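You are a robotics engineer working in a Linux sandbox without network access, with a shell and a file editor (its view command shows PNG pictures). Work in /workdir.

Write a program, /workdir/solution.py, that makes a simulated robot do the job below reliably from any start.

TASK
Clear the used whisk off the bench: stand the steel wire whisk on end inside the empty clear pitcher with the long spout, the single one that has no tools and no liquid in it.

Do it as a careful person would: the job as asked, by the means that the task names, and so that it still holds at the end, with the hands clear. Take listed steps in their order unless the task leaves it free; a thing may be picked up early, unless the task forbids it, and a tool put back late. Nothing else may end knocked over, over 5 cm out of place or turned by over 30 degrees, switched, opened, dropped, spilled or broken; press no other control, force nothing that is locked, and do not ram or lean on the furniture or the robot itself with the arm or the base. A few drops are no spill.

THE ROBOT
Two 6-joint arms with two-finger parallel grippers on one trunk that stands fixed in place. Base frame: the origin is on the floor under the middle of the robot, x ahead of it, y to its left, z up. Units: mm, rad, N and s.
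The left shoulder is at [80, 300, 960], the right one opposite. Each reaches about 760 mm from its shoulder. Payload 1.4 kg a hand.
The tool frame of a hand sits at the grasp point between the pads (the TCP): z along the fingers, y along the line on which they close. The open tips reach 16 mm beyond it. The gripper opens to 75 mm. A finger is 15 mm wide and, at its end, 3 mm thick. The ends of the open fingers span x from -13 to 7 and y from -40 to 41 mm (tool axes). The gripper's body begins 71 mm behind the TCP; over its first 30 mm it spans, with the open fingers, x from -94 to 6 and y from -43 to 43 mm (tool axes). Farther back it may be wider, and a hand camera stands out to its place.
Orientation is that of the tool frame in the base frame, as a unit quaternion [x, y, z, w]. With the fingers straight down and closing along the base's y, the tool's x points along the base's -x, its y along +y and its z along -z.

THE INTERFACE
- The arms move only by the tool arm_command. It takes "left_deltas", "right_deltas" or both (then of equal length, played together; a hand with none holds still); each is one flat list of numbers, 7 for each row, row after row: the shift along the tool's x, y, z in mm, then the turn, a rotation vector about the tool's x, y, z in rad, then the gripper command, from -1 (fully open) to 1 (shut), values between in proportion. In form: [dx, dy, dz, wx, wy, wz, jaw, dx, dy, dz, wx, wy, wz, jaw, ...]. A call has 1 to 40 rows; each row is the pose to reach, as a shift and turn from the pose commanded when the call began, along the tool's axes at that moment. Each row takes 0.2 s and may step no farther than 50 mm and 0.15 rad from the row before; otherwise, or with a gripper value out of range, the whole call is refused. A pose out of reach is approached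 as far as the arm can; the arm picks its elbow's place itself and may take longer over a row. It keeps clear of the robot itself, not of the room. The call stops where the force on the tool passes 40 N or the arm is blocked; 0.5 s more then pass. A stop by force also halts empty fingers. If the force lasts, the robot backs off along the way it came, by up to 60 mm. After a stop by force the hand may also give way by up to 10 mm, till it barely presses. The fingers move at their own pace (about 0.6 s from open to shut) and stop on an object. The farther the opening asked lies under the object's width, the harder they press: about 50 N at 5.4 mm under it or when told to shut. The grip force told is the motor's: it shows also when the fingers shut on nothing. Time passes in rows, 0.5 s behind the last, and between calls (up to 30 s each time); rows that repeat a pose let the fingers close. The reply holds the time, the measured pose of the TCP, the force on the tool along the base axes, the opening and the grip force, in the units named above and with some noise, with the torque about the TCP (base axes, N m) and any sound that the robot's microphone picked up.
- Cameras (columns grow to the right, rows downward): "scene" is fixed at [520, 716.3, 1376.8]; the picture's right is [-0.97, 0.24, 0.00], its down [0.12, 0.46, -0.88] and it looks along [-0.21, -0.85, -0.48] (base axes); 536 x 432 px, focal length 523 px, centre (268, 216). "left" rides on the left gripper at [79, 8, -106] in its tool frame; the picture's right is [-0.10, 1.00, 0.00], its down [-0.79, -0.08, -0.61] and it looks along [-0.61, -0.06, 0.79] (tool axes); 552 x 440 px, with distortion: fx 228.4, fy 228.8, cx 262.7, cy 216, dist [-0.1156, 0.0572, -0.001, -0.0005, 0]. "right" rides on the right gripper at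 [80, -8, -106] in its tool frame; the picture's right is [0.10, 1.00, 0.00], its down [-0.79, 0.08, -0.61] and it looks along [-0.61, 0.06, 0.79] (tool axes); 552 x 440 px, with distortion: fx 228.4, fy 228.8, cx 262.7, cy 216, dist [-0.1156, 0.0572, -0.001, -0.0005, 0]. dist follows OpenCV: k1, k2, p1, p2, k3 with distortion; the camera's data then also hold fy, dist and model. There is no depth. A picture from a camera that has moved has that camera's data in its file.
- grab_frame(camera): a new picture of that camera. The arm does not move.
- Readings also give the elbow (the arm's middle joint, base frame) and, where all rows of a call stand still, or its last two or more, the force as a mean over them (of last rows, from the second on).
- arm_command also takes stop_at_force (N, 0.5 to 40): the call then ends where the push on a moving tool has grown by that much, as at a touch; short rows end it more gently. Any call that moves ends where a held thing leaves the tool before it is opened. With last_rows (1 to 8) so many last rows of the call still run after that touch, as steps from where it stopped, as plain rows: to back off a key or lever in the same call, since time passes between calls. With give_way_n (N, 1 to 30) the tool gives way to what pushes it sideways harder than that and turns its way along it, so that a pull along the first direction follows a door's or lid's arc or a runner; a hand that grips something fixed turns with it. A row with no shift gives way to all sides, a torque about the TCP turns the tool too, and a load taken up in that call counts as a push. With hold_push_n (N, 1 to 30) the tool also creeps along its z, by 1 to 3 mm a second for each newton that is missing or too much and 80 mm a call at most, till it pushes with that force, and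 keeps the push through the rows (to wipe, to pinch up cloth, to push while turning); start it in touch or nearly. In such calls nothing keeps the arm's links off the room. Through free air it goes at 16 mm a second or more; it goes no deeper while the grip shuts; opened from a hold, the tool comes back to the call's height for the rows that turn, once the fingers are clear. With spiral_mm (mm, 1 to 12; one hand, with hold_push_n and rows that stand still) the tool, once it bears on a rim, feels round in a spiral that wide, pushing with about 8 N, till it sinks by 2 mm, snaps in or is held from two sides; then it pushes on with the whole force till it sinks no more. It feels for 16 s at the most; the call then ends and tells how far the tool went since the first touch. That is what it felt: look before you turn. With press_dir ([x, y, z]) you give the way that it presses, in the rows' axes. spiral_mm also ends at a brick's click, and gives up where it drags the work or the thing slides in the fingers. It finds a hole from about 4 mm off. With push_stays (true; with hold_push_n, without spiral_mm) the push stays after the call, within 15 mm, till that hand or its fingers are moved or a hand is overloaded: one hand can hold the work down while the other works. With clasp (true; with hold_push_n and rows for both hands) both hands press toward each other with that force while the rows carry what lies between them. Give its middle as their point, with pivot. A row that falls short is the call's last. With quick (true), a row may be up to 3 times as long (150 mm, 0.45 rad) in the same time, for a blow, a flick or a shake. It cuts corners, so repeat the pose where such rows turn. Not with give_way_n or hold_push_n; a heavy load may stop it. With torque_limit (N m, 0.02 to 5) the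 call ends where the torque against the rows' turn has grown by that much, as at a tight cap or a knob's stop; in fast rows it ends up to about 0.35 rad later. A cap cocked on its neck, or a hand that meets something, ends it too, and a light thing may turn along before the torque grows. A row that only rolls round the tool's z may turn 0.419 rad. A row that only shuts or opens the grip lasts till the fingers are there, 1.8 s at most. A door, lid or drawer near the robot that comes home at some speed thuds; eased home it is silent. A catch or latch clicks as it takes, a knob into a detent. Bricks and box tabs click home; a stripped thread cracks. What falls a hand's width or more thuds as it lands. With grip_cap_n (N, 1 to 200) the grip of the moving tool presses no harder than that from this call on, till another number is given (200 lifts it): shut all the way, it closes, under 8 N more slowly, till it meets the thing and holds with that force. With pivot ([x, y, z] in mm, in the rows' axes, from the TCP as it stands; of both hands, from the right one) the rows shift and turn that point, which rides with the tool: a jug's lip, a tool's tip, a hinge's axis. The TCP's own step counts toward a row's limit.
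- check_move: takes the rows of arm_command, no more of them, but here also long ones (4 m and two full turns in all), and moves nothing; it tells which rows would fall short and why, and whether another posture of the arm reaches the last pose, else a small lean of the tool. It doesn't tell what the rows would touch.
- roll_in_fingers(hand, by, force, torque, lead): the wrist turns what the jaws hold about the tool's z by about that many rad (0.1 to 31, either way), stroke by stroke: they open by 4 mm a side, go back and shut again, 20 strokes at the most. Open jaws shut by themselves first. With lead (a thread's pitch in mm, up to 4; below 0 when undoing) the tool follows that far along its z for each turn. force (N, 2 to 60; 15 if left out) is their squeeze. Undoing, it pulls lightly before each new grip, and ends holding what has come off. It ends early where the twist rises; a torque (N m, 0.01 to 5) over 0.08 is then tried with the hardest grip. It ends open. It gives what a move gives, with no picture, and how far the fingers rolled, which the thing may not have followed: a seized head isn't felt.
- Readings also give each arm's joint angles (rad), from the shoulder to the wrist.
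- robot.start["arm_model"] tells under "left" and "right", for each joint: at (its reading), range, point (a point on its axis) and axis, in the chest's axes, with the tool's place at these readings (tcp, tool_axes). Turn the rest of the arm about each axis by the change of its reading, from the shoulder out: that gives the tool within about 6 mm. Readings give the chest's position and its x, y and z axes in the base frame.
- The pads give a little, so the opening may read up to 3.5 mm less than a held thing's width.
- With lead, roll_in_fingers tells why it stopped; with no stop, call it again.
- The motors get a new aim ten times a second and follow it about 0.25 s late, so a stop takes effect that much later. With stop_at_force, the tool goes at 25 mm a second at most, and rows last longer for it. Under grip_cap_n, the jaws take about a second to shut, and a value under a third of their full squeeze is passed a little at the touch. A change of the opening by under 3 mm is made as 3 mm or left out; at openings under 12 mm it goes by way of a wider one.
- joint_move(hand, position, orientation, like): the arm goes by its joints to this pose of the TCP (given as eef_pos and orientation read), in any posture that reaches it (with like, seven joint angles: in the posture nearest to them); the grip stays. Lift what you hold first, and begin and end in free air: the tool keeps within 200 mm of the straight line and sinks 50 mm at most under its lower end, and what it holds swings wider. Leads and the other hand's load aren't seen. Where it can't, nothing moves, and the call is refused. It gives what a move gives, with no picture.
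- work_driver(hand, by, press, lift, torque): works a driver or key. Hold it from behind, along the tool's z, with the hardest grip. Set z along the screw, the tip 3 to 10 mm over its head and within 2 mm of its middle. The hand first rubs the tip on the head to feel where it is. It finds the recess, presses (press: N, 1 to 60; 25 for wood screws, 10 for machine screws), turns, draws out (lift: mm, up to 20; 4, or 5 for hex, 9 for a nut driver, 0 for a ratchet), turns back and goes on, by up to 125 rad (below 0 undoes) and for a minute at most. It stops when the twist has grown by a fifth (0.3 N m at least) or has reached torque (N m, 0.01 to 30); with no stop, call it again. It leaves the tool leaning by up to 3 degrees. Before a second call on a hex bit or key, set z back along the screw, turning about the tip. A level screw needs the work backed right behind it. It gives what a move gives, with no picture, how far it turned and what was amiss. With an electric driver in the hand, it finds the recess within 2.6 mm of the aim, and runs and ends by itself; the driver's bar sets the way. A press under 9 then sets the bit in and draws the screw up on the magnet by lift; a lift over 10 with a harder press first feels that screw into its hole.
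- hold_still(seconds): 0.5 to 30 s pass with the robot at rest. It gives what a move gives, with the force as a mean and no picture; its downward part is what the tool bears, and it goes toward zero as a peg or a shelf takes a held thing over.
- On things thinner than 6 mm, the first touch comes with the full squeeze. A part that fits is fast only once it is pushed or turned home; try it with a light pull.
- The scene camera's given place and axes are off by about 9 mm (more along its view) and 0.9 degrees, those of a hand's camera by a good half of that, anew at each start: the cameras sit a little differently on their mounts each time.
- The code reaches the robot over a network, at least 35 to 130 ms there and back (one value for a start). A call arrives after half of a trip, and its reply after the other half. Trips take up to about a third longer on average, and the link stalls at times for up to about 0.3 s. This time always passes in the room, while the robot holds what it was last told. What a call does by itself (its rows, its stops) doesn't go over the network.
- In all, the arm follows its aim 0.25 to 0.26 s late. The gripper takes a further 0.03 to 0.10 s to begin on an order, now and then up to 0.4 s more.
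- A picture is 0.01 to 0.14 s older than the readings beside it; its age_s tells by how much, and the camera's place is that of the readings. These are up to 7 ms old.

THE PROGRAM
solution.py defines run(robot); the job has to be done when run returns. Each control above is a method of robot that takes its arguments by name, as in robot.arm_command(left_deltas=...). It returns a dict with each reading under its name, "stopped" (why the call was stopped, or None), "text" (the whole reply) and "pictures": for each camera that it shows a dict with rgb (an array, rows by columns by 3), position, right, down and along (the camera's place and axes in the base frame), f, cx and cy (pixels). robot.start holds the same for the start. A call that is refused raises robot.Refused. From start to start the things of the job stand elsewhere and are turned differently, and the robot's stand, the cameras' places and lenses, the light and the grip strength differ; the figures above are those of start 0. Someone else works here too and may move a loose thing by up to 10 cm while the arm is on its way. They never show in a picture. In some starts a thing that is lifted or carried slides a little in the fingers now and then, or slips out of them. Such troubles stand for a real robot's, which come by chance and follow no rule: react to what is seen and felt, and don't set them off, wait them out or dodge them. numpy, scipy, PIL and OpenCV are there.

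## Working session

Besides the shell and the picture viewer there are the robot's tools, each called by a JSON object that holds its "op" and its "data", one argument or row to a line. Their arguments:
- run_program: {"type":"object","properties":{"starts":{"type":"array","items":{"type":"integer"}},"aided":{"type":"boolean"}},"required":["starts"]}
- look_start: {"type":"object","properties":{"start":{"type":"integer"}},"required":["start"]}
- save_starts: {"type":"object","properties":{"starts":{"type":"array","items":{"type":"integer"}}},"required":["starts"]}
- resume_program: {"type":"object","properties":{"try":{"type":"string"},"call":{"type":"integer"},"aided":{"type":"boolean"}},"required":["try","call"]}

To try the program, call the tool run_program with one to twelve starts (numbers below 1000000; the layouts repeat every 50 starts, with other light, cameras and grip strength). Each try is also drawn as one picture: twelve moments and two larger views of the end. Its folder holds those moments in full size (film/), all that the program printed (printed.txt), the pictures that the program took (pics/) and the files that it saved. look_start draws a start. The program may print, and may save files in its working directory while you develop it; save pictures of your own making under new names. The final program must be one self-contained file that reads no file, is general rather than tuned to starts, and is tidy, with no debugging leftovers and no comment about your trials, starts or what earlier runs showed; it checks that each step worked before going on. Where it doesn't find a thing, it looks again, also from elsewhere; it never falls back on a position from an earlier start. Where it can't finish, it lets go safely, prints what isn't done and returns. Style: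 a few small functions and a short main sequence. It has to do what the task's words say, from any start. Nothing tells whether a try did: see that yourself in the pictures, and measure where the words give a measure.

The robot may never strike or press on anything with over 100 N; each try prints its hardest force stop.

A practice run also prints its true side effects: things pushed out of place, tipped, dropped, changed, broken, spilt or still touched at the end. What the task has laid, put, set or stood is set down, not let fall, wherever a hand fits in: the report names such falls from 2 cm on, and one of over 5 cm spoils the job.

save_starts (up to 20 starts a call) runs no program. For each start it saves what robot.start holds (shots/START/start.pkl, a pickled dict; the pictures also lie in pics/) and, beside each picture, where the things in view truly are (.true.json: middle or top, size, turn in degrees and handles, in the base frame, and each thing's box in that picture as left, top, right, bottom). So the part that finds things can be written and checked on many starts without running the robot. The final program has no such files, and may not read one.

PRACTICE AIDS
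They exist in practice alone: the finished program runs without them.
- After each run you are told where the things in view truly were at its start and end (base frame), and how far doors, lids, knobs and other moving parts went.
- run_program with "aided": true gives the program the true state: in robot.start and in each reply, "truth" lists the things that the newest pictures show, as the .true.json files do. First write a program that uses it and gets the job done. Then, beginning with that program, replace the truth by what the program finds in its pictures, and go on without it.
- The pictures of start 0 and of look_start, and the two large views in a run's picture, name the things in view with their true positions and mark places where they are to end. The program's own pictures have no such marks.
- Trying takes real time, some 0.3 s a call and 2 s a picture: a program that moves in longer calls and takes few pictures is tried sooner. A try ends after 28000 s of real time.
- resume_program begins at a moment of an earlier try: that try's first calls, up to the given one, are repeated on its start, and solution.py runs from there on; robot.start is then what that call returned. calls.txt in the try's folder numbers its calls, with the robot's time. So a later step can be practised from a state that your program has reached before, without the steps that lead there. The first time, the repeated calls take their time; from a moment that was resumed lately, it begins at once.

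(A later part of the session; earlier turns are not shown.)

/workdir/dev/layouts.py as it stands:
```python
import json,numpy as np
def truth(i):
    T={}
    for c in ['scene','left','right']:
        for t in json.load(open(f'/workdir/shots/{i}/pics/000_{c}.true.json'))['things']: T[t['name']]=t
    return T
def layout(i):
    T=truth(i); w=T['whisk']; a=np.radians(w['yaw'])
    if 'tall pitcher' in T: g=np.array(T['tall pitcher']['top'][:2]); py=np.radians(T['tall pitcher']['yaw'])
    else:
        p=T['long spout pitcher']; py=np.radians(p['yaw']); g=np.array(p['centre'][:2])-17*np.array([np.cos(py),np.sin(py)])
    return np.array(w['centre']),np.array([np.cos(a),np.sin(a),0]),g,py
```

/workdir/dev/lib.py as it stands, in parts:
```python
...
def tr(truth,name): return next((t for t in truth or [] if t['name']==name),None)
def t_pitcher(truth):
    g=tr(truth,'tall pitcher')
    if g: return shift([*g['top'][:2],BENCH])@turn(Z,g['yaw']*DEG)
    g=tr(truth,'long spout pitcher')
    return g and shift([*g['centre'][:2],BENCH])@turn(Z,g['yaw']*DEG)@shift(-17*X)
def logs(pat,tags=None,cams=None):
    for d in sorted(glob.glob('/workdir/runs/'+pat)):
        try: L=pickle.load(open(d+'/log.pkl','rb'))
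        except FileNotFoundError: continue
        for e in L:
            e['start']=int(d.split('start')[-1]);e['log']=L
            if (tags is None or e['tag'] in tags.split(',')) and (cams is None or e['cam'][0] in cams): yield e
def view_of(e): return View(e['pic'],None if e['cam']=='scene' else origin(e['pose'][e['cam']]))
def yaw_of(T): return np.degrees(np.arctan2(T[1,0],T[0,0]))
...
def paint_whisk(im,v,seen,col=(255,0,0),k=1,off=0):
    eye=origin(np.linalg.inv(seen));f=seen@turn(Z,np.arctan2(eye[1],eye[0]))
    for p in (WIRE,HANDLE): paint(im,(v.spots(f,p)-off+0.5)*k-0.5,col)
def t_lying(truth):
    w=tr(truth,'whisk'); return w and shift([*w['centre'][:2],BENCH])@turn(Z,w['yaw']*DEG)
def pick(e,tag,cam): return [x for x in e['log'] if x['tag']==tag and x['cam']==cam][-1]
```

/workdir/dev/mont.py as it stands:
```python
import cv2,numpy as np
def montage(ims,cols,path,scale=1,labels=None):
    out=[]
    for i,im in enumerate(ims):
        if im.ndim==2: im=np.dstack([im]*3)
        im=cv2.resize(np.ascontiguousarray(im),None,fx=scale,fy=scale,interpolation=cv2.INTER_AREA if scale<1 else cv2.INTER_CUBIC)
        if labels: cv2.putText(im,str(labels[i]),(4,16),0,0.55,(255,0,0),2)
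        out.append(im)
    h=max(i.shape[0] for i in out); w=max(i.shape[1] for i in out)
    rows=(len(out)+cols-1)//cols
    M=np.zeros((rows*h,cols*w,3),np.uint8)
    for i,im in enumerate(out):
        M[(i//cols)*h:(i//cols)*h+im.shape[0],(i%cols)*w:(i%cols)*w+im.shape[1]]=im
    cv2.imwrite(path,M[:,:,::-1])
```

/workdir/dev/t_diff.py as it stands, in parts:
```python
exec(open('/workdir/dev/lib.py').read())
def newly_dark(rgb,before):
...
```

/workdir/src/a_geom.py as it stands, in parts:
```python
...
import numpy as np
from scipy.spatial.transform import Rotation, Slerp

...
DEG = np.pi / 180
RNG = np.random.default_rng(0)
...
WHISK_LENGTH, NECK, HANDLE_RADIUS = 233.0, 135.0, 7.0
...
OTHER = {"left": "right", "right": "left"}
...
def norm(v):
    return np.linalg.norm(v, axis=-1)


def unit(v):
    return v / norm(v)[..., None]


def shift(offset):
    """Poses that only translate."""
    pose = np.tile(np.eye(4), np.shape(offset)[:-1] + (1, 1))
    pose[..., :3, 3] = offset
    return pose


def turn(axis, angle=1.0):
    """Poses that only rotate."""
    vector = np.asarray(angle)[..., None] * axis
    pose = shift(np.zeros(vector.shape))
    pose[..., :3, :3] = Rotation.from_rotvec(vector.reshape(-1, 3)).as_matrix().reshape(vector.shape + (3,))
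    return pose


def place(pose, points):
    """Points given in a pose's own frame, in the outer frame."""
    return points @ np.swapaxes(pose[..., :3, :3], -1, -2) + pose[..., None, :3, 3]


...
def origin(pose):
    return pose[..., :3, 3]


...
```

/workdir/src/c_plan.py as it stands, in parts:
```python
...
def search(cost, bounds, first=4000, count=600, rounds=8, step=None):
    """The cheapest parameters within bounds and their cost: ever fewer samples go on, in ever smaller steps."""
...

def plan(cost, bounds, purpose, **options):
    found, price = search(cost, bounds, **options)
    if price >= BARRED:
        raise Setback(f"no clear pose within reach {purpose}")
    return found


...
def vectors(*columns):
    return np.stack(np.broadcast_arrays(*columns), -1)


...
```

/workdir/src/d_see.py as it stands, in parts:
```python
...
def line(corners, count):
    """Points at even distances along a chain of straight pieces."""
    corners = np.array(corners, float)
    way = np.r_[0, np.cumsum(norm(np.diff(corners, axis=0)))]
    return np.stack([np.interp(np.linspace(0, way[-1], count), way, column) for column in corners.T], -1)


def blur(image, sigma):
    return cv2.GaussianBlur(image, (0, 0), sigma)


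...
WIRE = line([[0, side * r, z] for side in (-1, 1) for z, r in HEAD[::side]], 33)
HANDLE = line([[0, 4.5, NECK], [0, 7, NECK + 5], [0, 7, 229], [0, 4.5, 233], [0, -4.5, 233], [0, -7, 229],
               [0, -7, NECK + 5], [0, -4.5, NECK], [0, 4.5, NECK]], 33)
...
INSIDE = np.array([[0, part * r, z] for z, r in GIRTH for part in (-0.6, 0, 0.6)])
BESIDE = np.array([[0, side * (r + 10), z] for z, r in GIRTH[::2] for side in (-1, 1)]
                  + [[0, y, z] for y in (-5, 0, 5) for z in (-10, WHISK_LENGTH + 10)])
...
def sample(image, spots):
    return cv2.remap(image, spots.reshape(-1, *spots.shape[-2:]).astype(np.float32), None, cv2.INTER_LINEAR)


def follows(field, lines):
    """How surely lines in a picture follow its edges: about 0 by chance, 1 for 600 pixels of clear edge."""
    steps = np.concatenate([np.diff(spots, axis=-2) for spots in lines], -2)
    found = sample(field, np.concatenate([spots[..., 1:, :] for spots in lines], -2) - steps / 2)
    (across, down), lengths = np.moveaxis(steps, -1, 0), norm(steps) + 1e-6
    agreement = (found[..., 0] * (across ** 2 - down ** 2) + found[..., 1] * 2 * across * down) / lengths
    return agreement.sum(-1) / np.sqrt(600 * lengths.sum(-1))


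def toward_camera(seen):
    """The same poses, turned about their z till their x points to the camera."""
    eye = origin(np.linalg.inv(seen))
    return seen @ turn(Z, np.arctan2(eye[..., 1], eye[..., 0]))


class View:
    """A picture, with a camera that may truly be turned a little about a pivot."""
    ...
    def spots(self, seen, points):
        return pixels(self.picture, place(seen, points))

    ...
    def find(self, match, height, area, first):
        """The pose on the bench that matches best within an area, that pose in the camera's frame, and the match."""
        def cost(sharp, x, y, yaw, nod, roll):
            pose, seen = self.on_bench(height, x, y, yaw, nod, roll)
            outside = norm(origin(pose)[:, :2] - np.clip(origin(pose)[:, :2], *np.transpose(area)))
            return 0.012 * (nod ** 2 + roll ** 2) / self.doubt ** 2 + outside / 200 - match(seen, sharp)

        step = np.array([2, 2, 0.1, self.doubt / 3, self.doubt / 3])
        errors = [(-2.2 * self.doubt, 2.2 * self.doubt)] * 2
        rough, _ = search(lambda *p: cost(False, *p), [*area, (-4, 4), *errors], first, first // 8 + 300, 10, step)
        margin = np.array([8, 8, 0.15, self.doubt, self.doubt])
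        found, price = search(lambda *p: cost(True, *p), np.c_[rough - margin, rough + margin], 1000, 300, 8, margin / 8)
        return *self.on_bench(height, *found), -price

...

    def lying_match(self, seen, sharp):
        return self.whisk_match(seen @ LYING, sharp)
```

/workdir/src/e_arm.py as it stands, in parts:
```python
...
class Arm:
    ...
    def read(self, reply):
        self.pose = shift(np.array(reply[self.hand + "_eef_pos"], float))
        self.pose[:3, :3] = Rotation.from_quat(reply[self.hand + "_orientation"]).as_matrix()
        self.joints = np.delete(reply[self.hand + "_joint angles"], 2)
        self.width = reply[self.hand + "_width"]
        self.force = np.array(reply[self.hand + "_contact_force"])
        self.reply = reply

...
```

View /workdir/view/a.png

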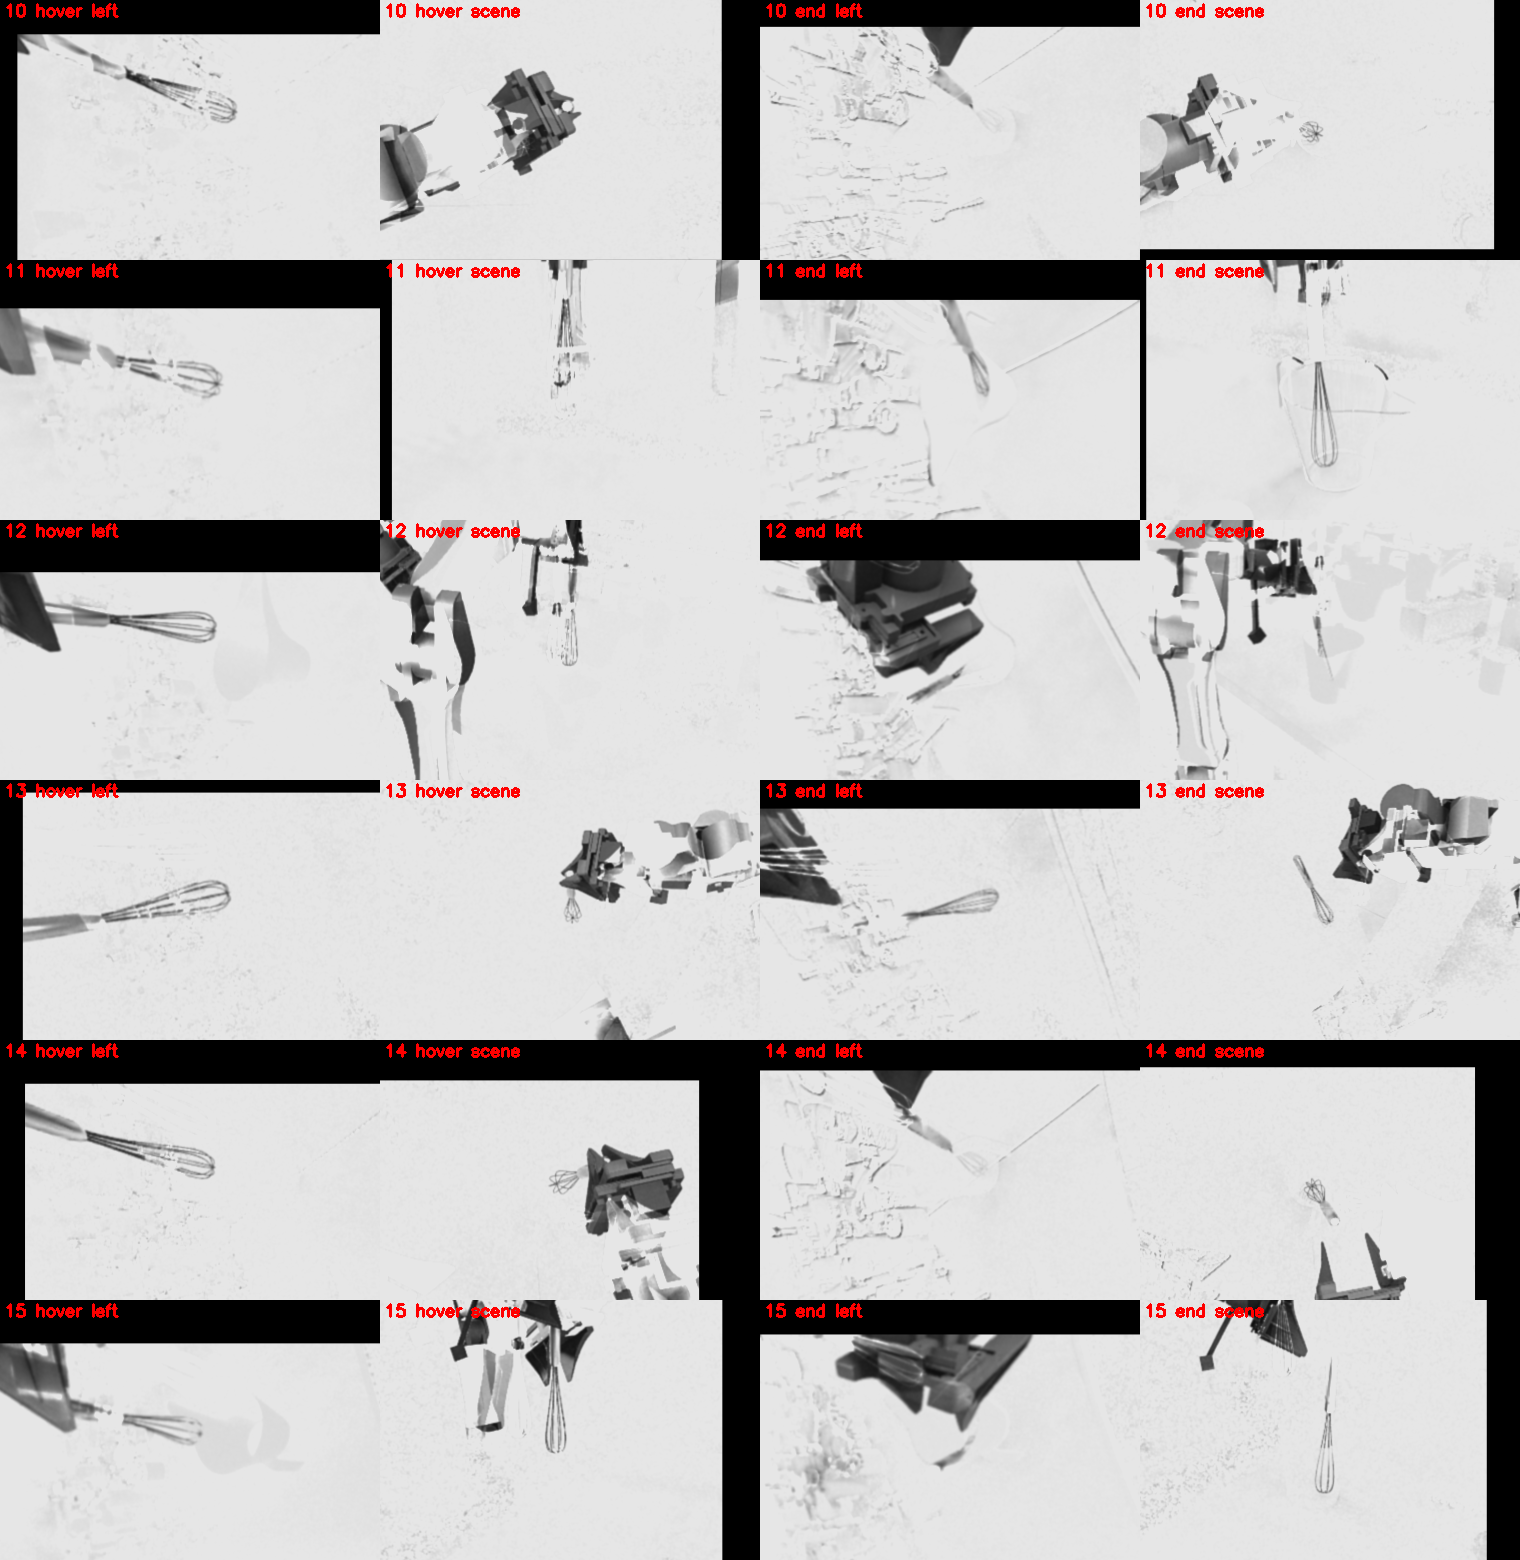

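```bash
cd /workdir; cat >> src/d_see.py <<'E'

    def handle_match(self, seen, sharp):
        """The outline of the handle, which does not go on beyond its end, and of the wires next to it."""
        facing = toward_camera(seen)
        lines = [self.spots(facing, points) for points in (HANDLE, ROOTS, ROOTS * [1, -1, 1], BEYOND, BEYOND * [1, -1, 1])]
        return follows(self.edges[sharp], lines[:3]) - 0.4 * follows(self.edges[sharp], lines[3:])

    def since(self, earlier):
        """A view of only what has become darker since an earlier one from the same place."""
        now, then = (blur(view.rgb.astype(np.float32).mean(2), 0.7) + 12 for view in (self, earlier))
        ratio = now / then
        change = 230 * np.minimum(ratio / np.median(ratio[then > np.median(then)]), 1)
        return View({**self.picture, "rgb": np.dstack([change] * 3)})


def refit(guess, along, sightings, slack, tilt):
    """A whisk's pose near a guess, and how well it matches.

    sightings: pairs of a match and the pose of the guess's outer frame in that camera's frame.
    The guess may be off by slack at the point along its axis, and by tilt about that point.
    """
    def poses(x, y, z, about_x, about_y):
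        return guess @ shift(vectors(x, y, z + along)) @ turn(vectors(about_x, about_y, 0)) @ shift(-along * Z)

    def cost(sharp, *parameters):
        return (0.01 * norm(vectors(*parameters) / doubt) ** 2
                - sum(match(frame @ poses(*parameters), sharp) for match, frame in sightings))

    doubt = np.array([slack] * 3 + [tilt] * 2)
    rough, _ = search(lambda *p: cost(False, *p), np.c_[-3 * doubt, 3 * doubt], 8000, 1500, 10, doubt / 6)
    found, price = search(lambda *p: cost(True, *p), np.c_[rough - doubt / 2, rough + doubt / 2], 500, 300, 8, doubt / 12)
    return poses(*found), -price
E
python - <<'E'
s=open('src/d_see.py').read()
s=s.replace("GIRTH = ","ROOTS = line([[0, 7, 100], [0, 2.5, NECK]], 8)\nBEYOND = line([[0, 7, WHISK_LENGTH + 2], [0, 7, WHISK_LENGTH + 20]], 5)\nGIRTH = ")
open('src/d_see.py','w').write(s)
E
cat > dev/t_hover.py <<'E'
exec(open('/workdir/dev/lib.py').read())
ims=[];lab=[]
for e in logs(sys.argv[1],'hover','lr'):
    P=t_pitcher(e['truth']);h=OTHER[e['cam']];guess=np.linalg.inv(P)@e['pose'][h]@e['held'][h]
    c=place(np.linalg.inv(P),np.array([tr(e['truth'],'whisk')['centre']]))[0];S=[];o='%2d'%e['start']
    for cam in (e['cam'],'scene'):
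        a,b=view_of(pick(e,'hover',cam)),view_of(pick(e,'aside',cam))
        pose,seen,m=b.find(b.pitcher_match,70,np.c_[origin(P)-40,origin(P)+40][:2],3000)
        if abs(yaw_of(np.linalg.inv(P)@pose))>20: o+=' YAW'
        d=a.since(b);S.append((d.whisk_match,seen@np.linalg.inv(pose)@shift(origin(pose)-origin(P))@P));o+=' %.2f'%m
    mid=lambda W:(place(W,np.array([[0,0,116.5]]))[0]-c).round()
    o+=' blind %s'%mid(guess)
    for s in (S[:1],S):
        W,m=refit(guess,170,s,12,5*DEG);o+=' | %s %s'%(mid(W),np.array([f(T@W[None],True)[0] for f,T in s]))
    print(o)
    for f,T in S:
        v=f.__self__;im=v.rgb.astype(np.uint8);paint_whisk(im,v,T@W);u,vv=v.spots(T@W,np.array([[0,0,90.]]))[0]
        ims.append(cv2.warpAffine(im,np.array([[1,0,130-u],[0,1,110-vv]]),(260,220)));lab.append(e['start'])
montage(ims,6,'view/a.png',1,lab)
E
time python dev/t_hover.py '008*'
```

```text
10 0.71 0.60 blind [1. 3. 4.] | [  8.   0. -19.] [0.57] | [ 16. -11. -12.] [0.29 0.65]
11 0.83 0.82 blind [ 3.  2. -1.] | [-0.  0. -4.] [0.69] | [ 0. -0. 12.] [0.59 0.46]
12 0.77 0.63 blind [-20.   5.  -3.] | [ 9. -7.  5.] [0.54] | [  7.   7. -20.] [0.6  0.37]
13 0.54 0.61 blind [-6.  1.  7.] | [5. 1. 2.] [0.83] | [-5.  1.  2.] [0.77 0.39]
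14 0.61 0.68 blind [ 6.  1. 10.] | [  9.  -2. -10.] [0.67] | [-4.  3. -6.] [0.63 0.34]
15 0.77 0.78 blind [ 3. -0. -8.] | [6. 2. 2.] [0.72] | [10.  2. -1.] [0.71 0.29]
16 YAW 0.17 0.91 blind [ -1.   1. -16.] | [  6. -30. -18.] [0.36] | [19. -5.  1.] [0.19 0.63]
17 0.85 0.77 blind [-5.  3.  6.] | [3. 3. 3.] [0.56] | [ 5. -1.  2.] [0.55 0.54]
24 0.44 1.09 blind [-1.  1.  1.] | [-6. -8.  1.] [0.71] | [ 11. -10.   3.] [0.67 0.52]
 7 0.79 0.87 blind [-5. -5.  2.] | [-6.  3.  6.] [0.74] | [-1.  1.  3.] [0.7 0.4]
 8 0.53 0.78 blind [-4. -1.  9.] | [ 5. -5.  9.] [0.59] | [11.  1. 18.] [0.56 0.42]
 9 0.56 0.88 blind [ 3.  2. -4.] | [  4.  -1. -11.] [0.61] | [ 3.  0. -9.] [0.59 0.43]
real	0m16.133s
user	0m15.919s
sys	0m0.259s
```

View /workdir/view/a.png

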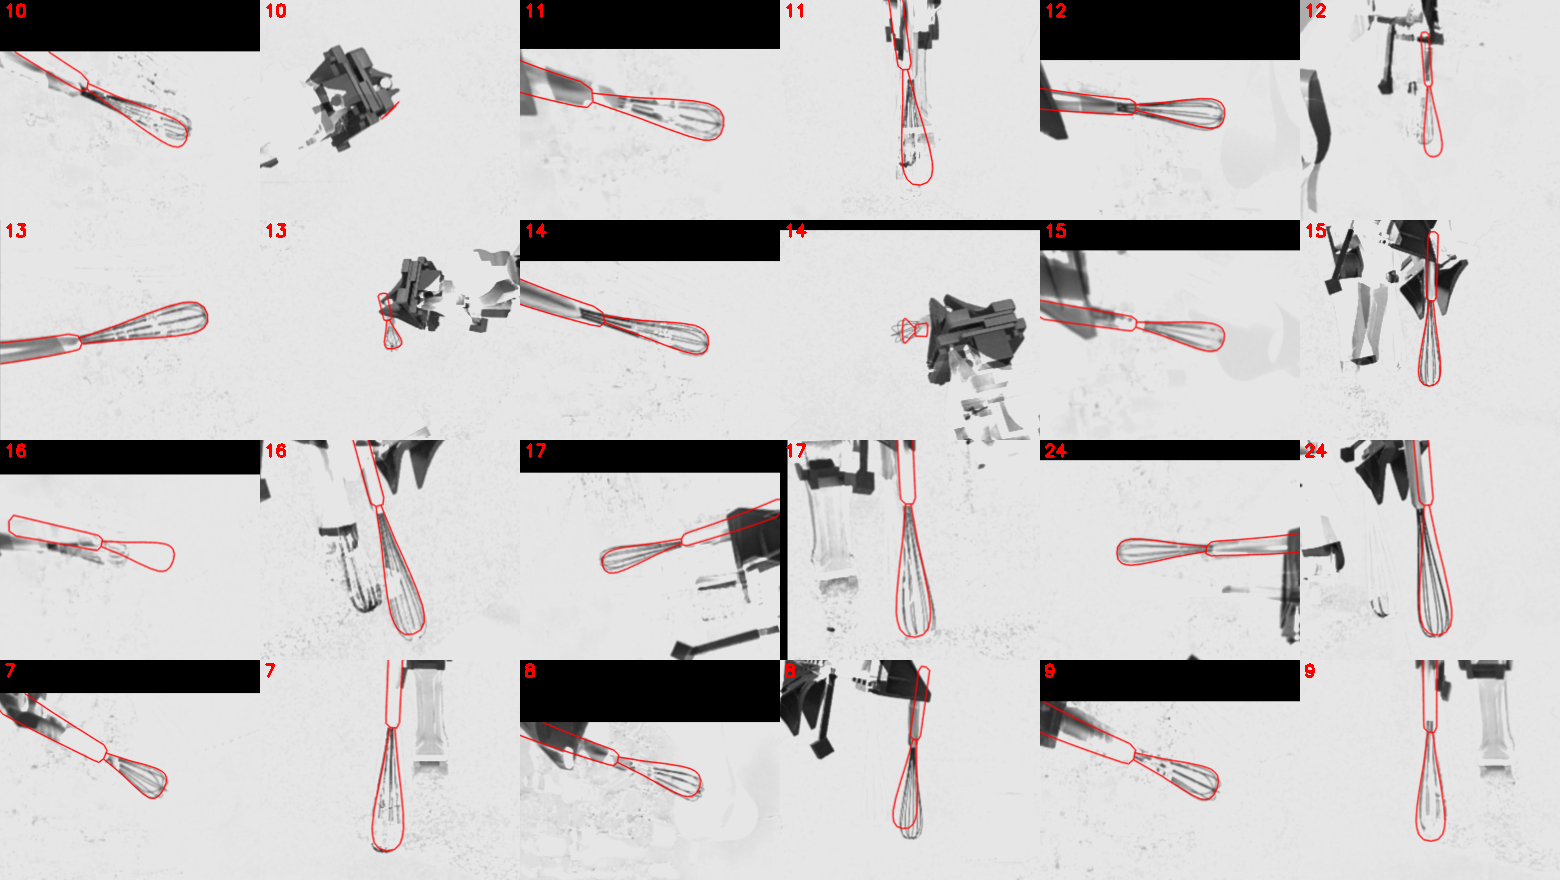

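```bash
cd /workdir; python - <<'E'
s=open('src/a_geom.py').read()
s=s.replace("from scipy.spatial","from scipy.optimize import differential_evolution\nfrom scipy.spatial")
open('src/a_geom.py','w').write(s)
s=open('src/c_plan.py').read()
s=s.replace('''def plan(cost''','''def polish(cost, rough, margin):
    """The cheapest parameters within a margin of rough ones, and their cost."""
    result = differential_evolution(lambda p: cost(*p), np.c_[rough - margin, rough + margin], x0=rough, maxiter=50,
                                    strategy="currenttobest1bin", recombination=0.9, tol=0, polish=False, rng=RNG,
                                    vectorized=True, updating="deferred")
    return result.x, result.fun


def plan(cost''')
open('src/c_plan.py','w').write(s)
s=open('src/d_see.py').read()
s=s.replace('''"""How surely lines in a picture follow its edges: about 0 by chance, 1 for 600 pixels of clear edge."""''','''"""How surely lines in a picture follow its edges: about 0 by chance, 1 for long lines on clear edges."""''')
s=s.replace("return agreement.sum(-1) / np.sqrt(600 * lengths.sum(-1))","return agreement.sum(-1) / np.sqrt(lengths.sum(-1) * np.maximum(lengths.sum(-1), 450))")
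s=s.replace('''        margin = np.array([8, 8, 0.15, self.doubt, self.doubt])
        found, price = search(lambda *p: cost(True, *p), np.c_[rough - margin, rough + margin], 1000, 300, 8, margin / 8)
''','''        found, price = polish(lambda *p: cost(True, *p), rough, np.array([12, 12, 0.15, self.doubt, self.doubt]))
''')
s=s.replace('''search(lambda *p: cost(True, *p), np.c_[rough - doubt / 2, rough + doubt / 2], 500, 300, 8, doubt / 12)''','''polish(lambda *p: cost(True, *p), rough, doubt)''')
s=s.replace('''    def lying_match(''','''    def head_match(self, seen, sharp):
        facing = toward_camera(seen)
        around = self.darkness_at(facing, BESIDE[BESIDE[:, 2] < NECK]).mean(-1)
        dark = self.darkness_at(facing, INSIDE[:36]).reshape(-1, 4, 9).mean(-1)
        shading = np.interp(dark, [0, 0.1, 0.4, 0.7], [0, 1, 1, -1]).mean(-1) - 3 * around
        return 0.3 * shading + follows(self.edges[sharp], [self.spots(facing, WIRE * [1, part, 1]) for part in (1, 1, 0.4)])

    def darkness_at(self, seen, points):
        return np.abs(sample(self.darkness, self.spots(seen, points)))

    def lying_match(''')
open('src/d_see.py','w').write(s)
s=open('dev/t_hover.py').read()
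s=s.replace('d.whisk_match','d.head_match')
open('dev/t_hover.py','w').write(s)
E
time python dev/t_hover.py '008*'
```

```text
10 0.71 0.63 blind [1. 3. 4.] | [ 2. -1. -0.] [0.76] | [ 11. -16. -14.] [0.39 0.64]
11 0.77 0.71 blind [ 3.  2. -1.] | [-0.  3. -1.] [0.73] | [-0.  3. -1.] [0.72 0.49]
12 0.70 0.74 blind [-20.   5.  -3.] | [ 3. -7.  0.] [0.93] | [ 4.  2. -2.] [0.88 0.57]
13 0.52 0.70 blind [-6.  1.  7.] | [14.  1.  4.] [0.84] | [-1.  1.  2.] [0.76 0.64]
14 0.61 0.70 blind [ 6.  1. 10.] | [-0.  3.  6.] [0.81] | [3. 1. 4.] [0.79 0.51]
15 0.76 0.84 blind [ 3. -0. -8.] | [-6. -1.  1.] [0.85] | [ 2.  1. -3.] [0.79 0.82]
16 0.19 0.76 blind [ -1.   1. -16.] | [-12. -20.  16.] [0.6] | [11. -5. -5.] [0.25 0.84]
17 0.87 0.65 blind [-5.  3.  6.] | [0. 4. 4.] [0.96] | [ 2. -2.  2.] [0.95 0.61]
24 0.47 0.91 blind [-1.  1.  1.] | [  1. -10.   6.] [0.93] | [ 10. -11.   8.] [0.93 0.38]
 7 0.78 0.74 blind [-5. -5.  2.] | [ 1. -0.  4.] [0.81] | [ 3. -1.  1.] [0.77 0.61]
 8 0.52 0.80 blind [-4. -1.  9.] | [  8. -12.  -2.] [0.76] | [ 8. -0.  4.] [0.55 0.92]
 9 0.56 0.77 blind [ 3.  2. -4.] | [ 2.  1. -9.] [0.66] | [ 3. -1. -8.] [0.62 0.55]
real	0m16.884s
user	0m16.856s
sys	0m0.168s
```

View /workdir/view/a.png

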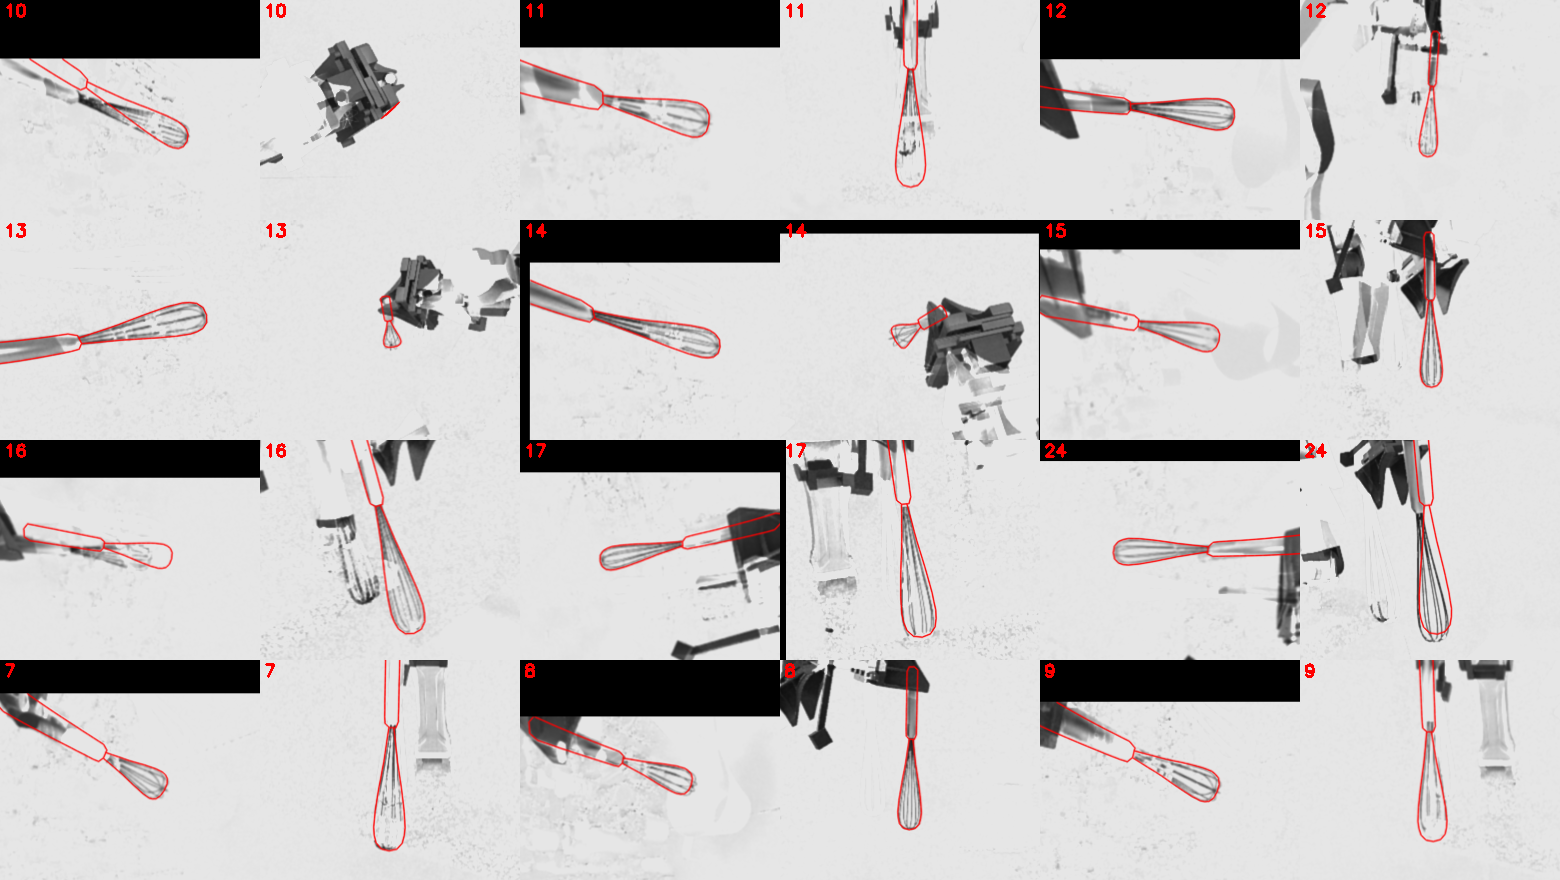

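```bash
cd /workdir; cat > dev/t_take.py <<'E'
exec(open('/workdir/dev/lib.py').read())
ims=[];lab=[]
for e in logs(sys.argv[1],'pretake','lr'):
    h=OTHER[e['cam']];guess=e['pose'][h]@e['held'][h];v=view_of(e);T=np.linalg.inv(v.camera)
    W,m=refit(guess,190,[(v.handle_match,T)],10,4*DEG)
    d=e['pose'][e['cam']][:3,:3].T@(place(W,np.array([[0,0,205.]]))-place(guess,np.array([[0,0,205.]])))[0]
    im=v.rgb.copy();paint_whisk(im,v,T@guess,(0,0,255));paint_whisk(im,v,T@W)
    ims.append(im[:260,150:410]);lab.append('%d %.2f %d %d %d'%(e['start'],m,*d))
montage(ims,6,'view/a.png',1,lab)
E
time python dev/t_take.py '00[78]*'
```

```text
real	0m4.204s
user	0m4.232s
sys	0m0.148s
```

View /workdir/view/a.png

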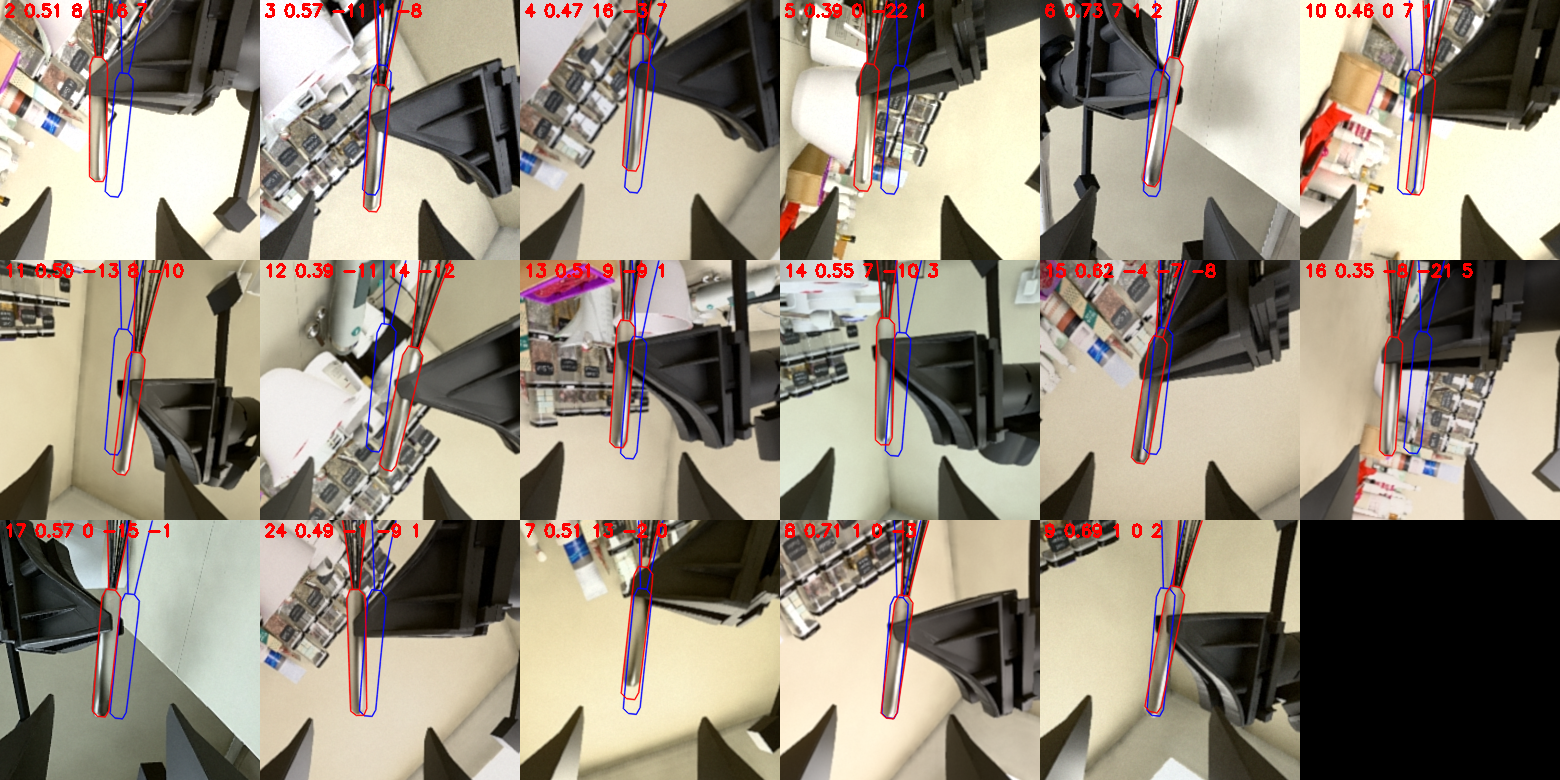

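```bash
cd /workdir; cat > dev/t_pre.py <<'E'
exec(open('/workdir/dev/lib.py').read())
ims=[];lab=[];rg=np.random.default_rng(1)
for e in logs(sys.argv[1],'pregrasp','lr'):
    true=t_lying(e['truth'])@LYING;v=view_of(e);T=np.linalg.inv(v.camera)
    guess=t_lying(e['truth'])@shift([*rg.normal(size=2)*7,0])@turn(Z,rg.normal()*3*DEG)@LYING
    W,m=refit(guess,158,[(v.handle_match,T)],8,3*DEG)
    m0=refit(shift([*(unit(rg.normal(size=2))*60),0])@guess,158,[(v.handle_match,T)],8,3*DEG)[1]
    d=place(np.linalg.inv(true)@W,np.array([[0,0,158.]]))[0]-158*Z
    im=v.rgb.copy();paint_whisk(im,v,T@guess,(0,0,255));paint_whisk(im,v,T@W)
    ims.append(im[:260,150:410]);lab.append('%d %.2f %.2f %d %d %d'%(e['start'],m,m0,*d))
montage(ims[:18],6,'view/a.png',1,lab)
S={}
for i in range(50):
    T=truth(i);ref=T.get('black spatula')
    for n,t in T.items():
        c=t.get('centre') or t.get('top')
        if any(k in n for k in('pitcher','jug','beaker','cup','bowl')): S.setdefault(n,[]).append(c+t['size'][:3]+[0]*(3-len(t['size'][:3])))
for n,c in S.items(): c=np.array(c);print(n,len(c),c.min(0),c.max(0))
E
time python dev/t_pre.py '00[78]*'
```

```text
tall pitcher 48 [ 437. -283.  904.   58.   58.    0.] [710.  75. 904.  58.  58.   0.]
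colour cup 25 [ 650. -610.  939.   75.   73.   78.] [ 700. -460.  939.   75.   73.   78.]
long spout pitcher 42 [ 444. -296.  974.  236.  120.  148.] [727.  92. 974. 236. 120. 148.]
batter jug 13 [465. 620. 980. 213. 133. 160.] [615. 870. 980. 213. 133. 160.]
real	0m8.232s
user	0m8.193s
sys	0m0.137s
```

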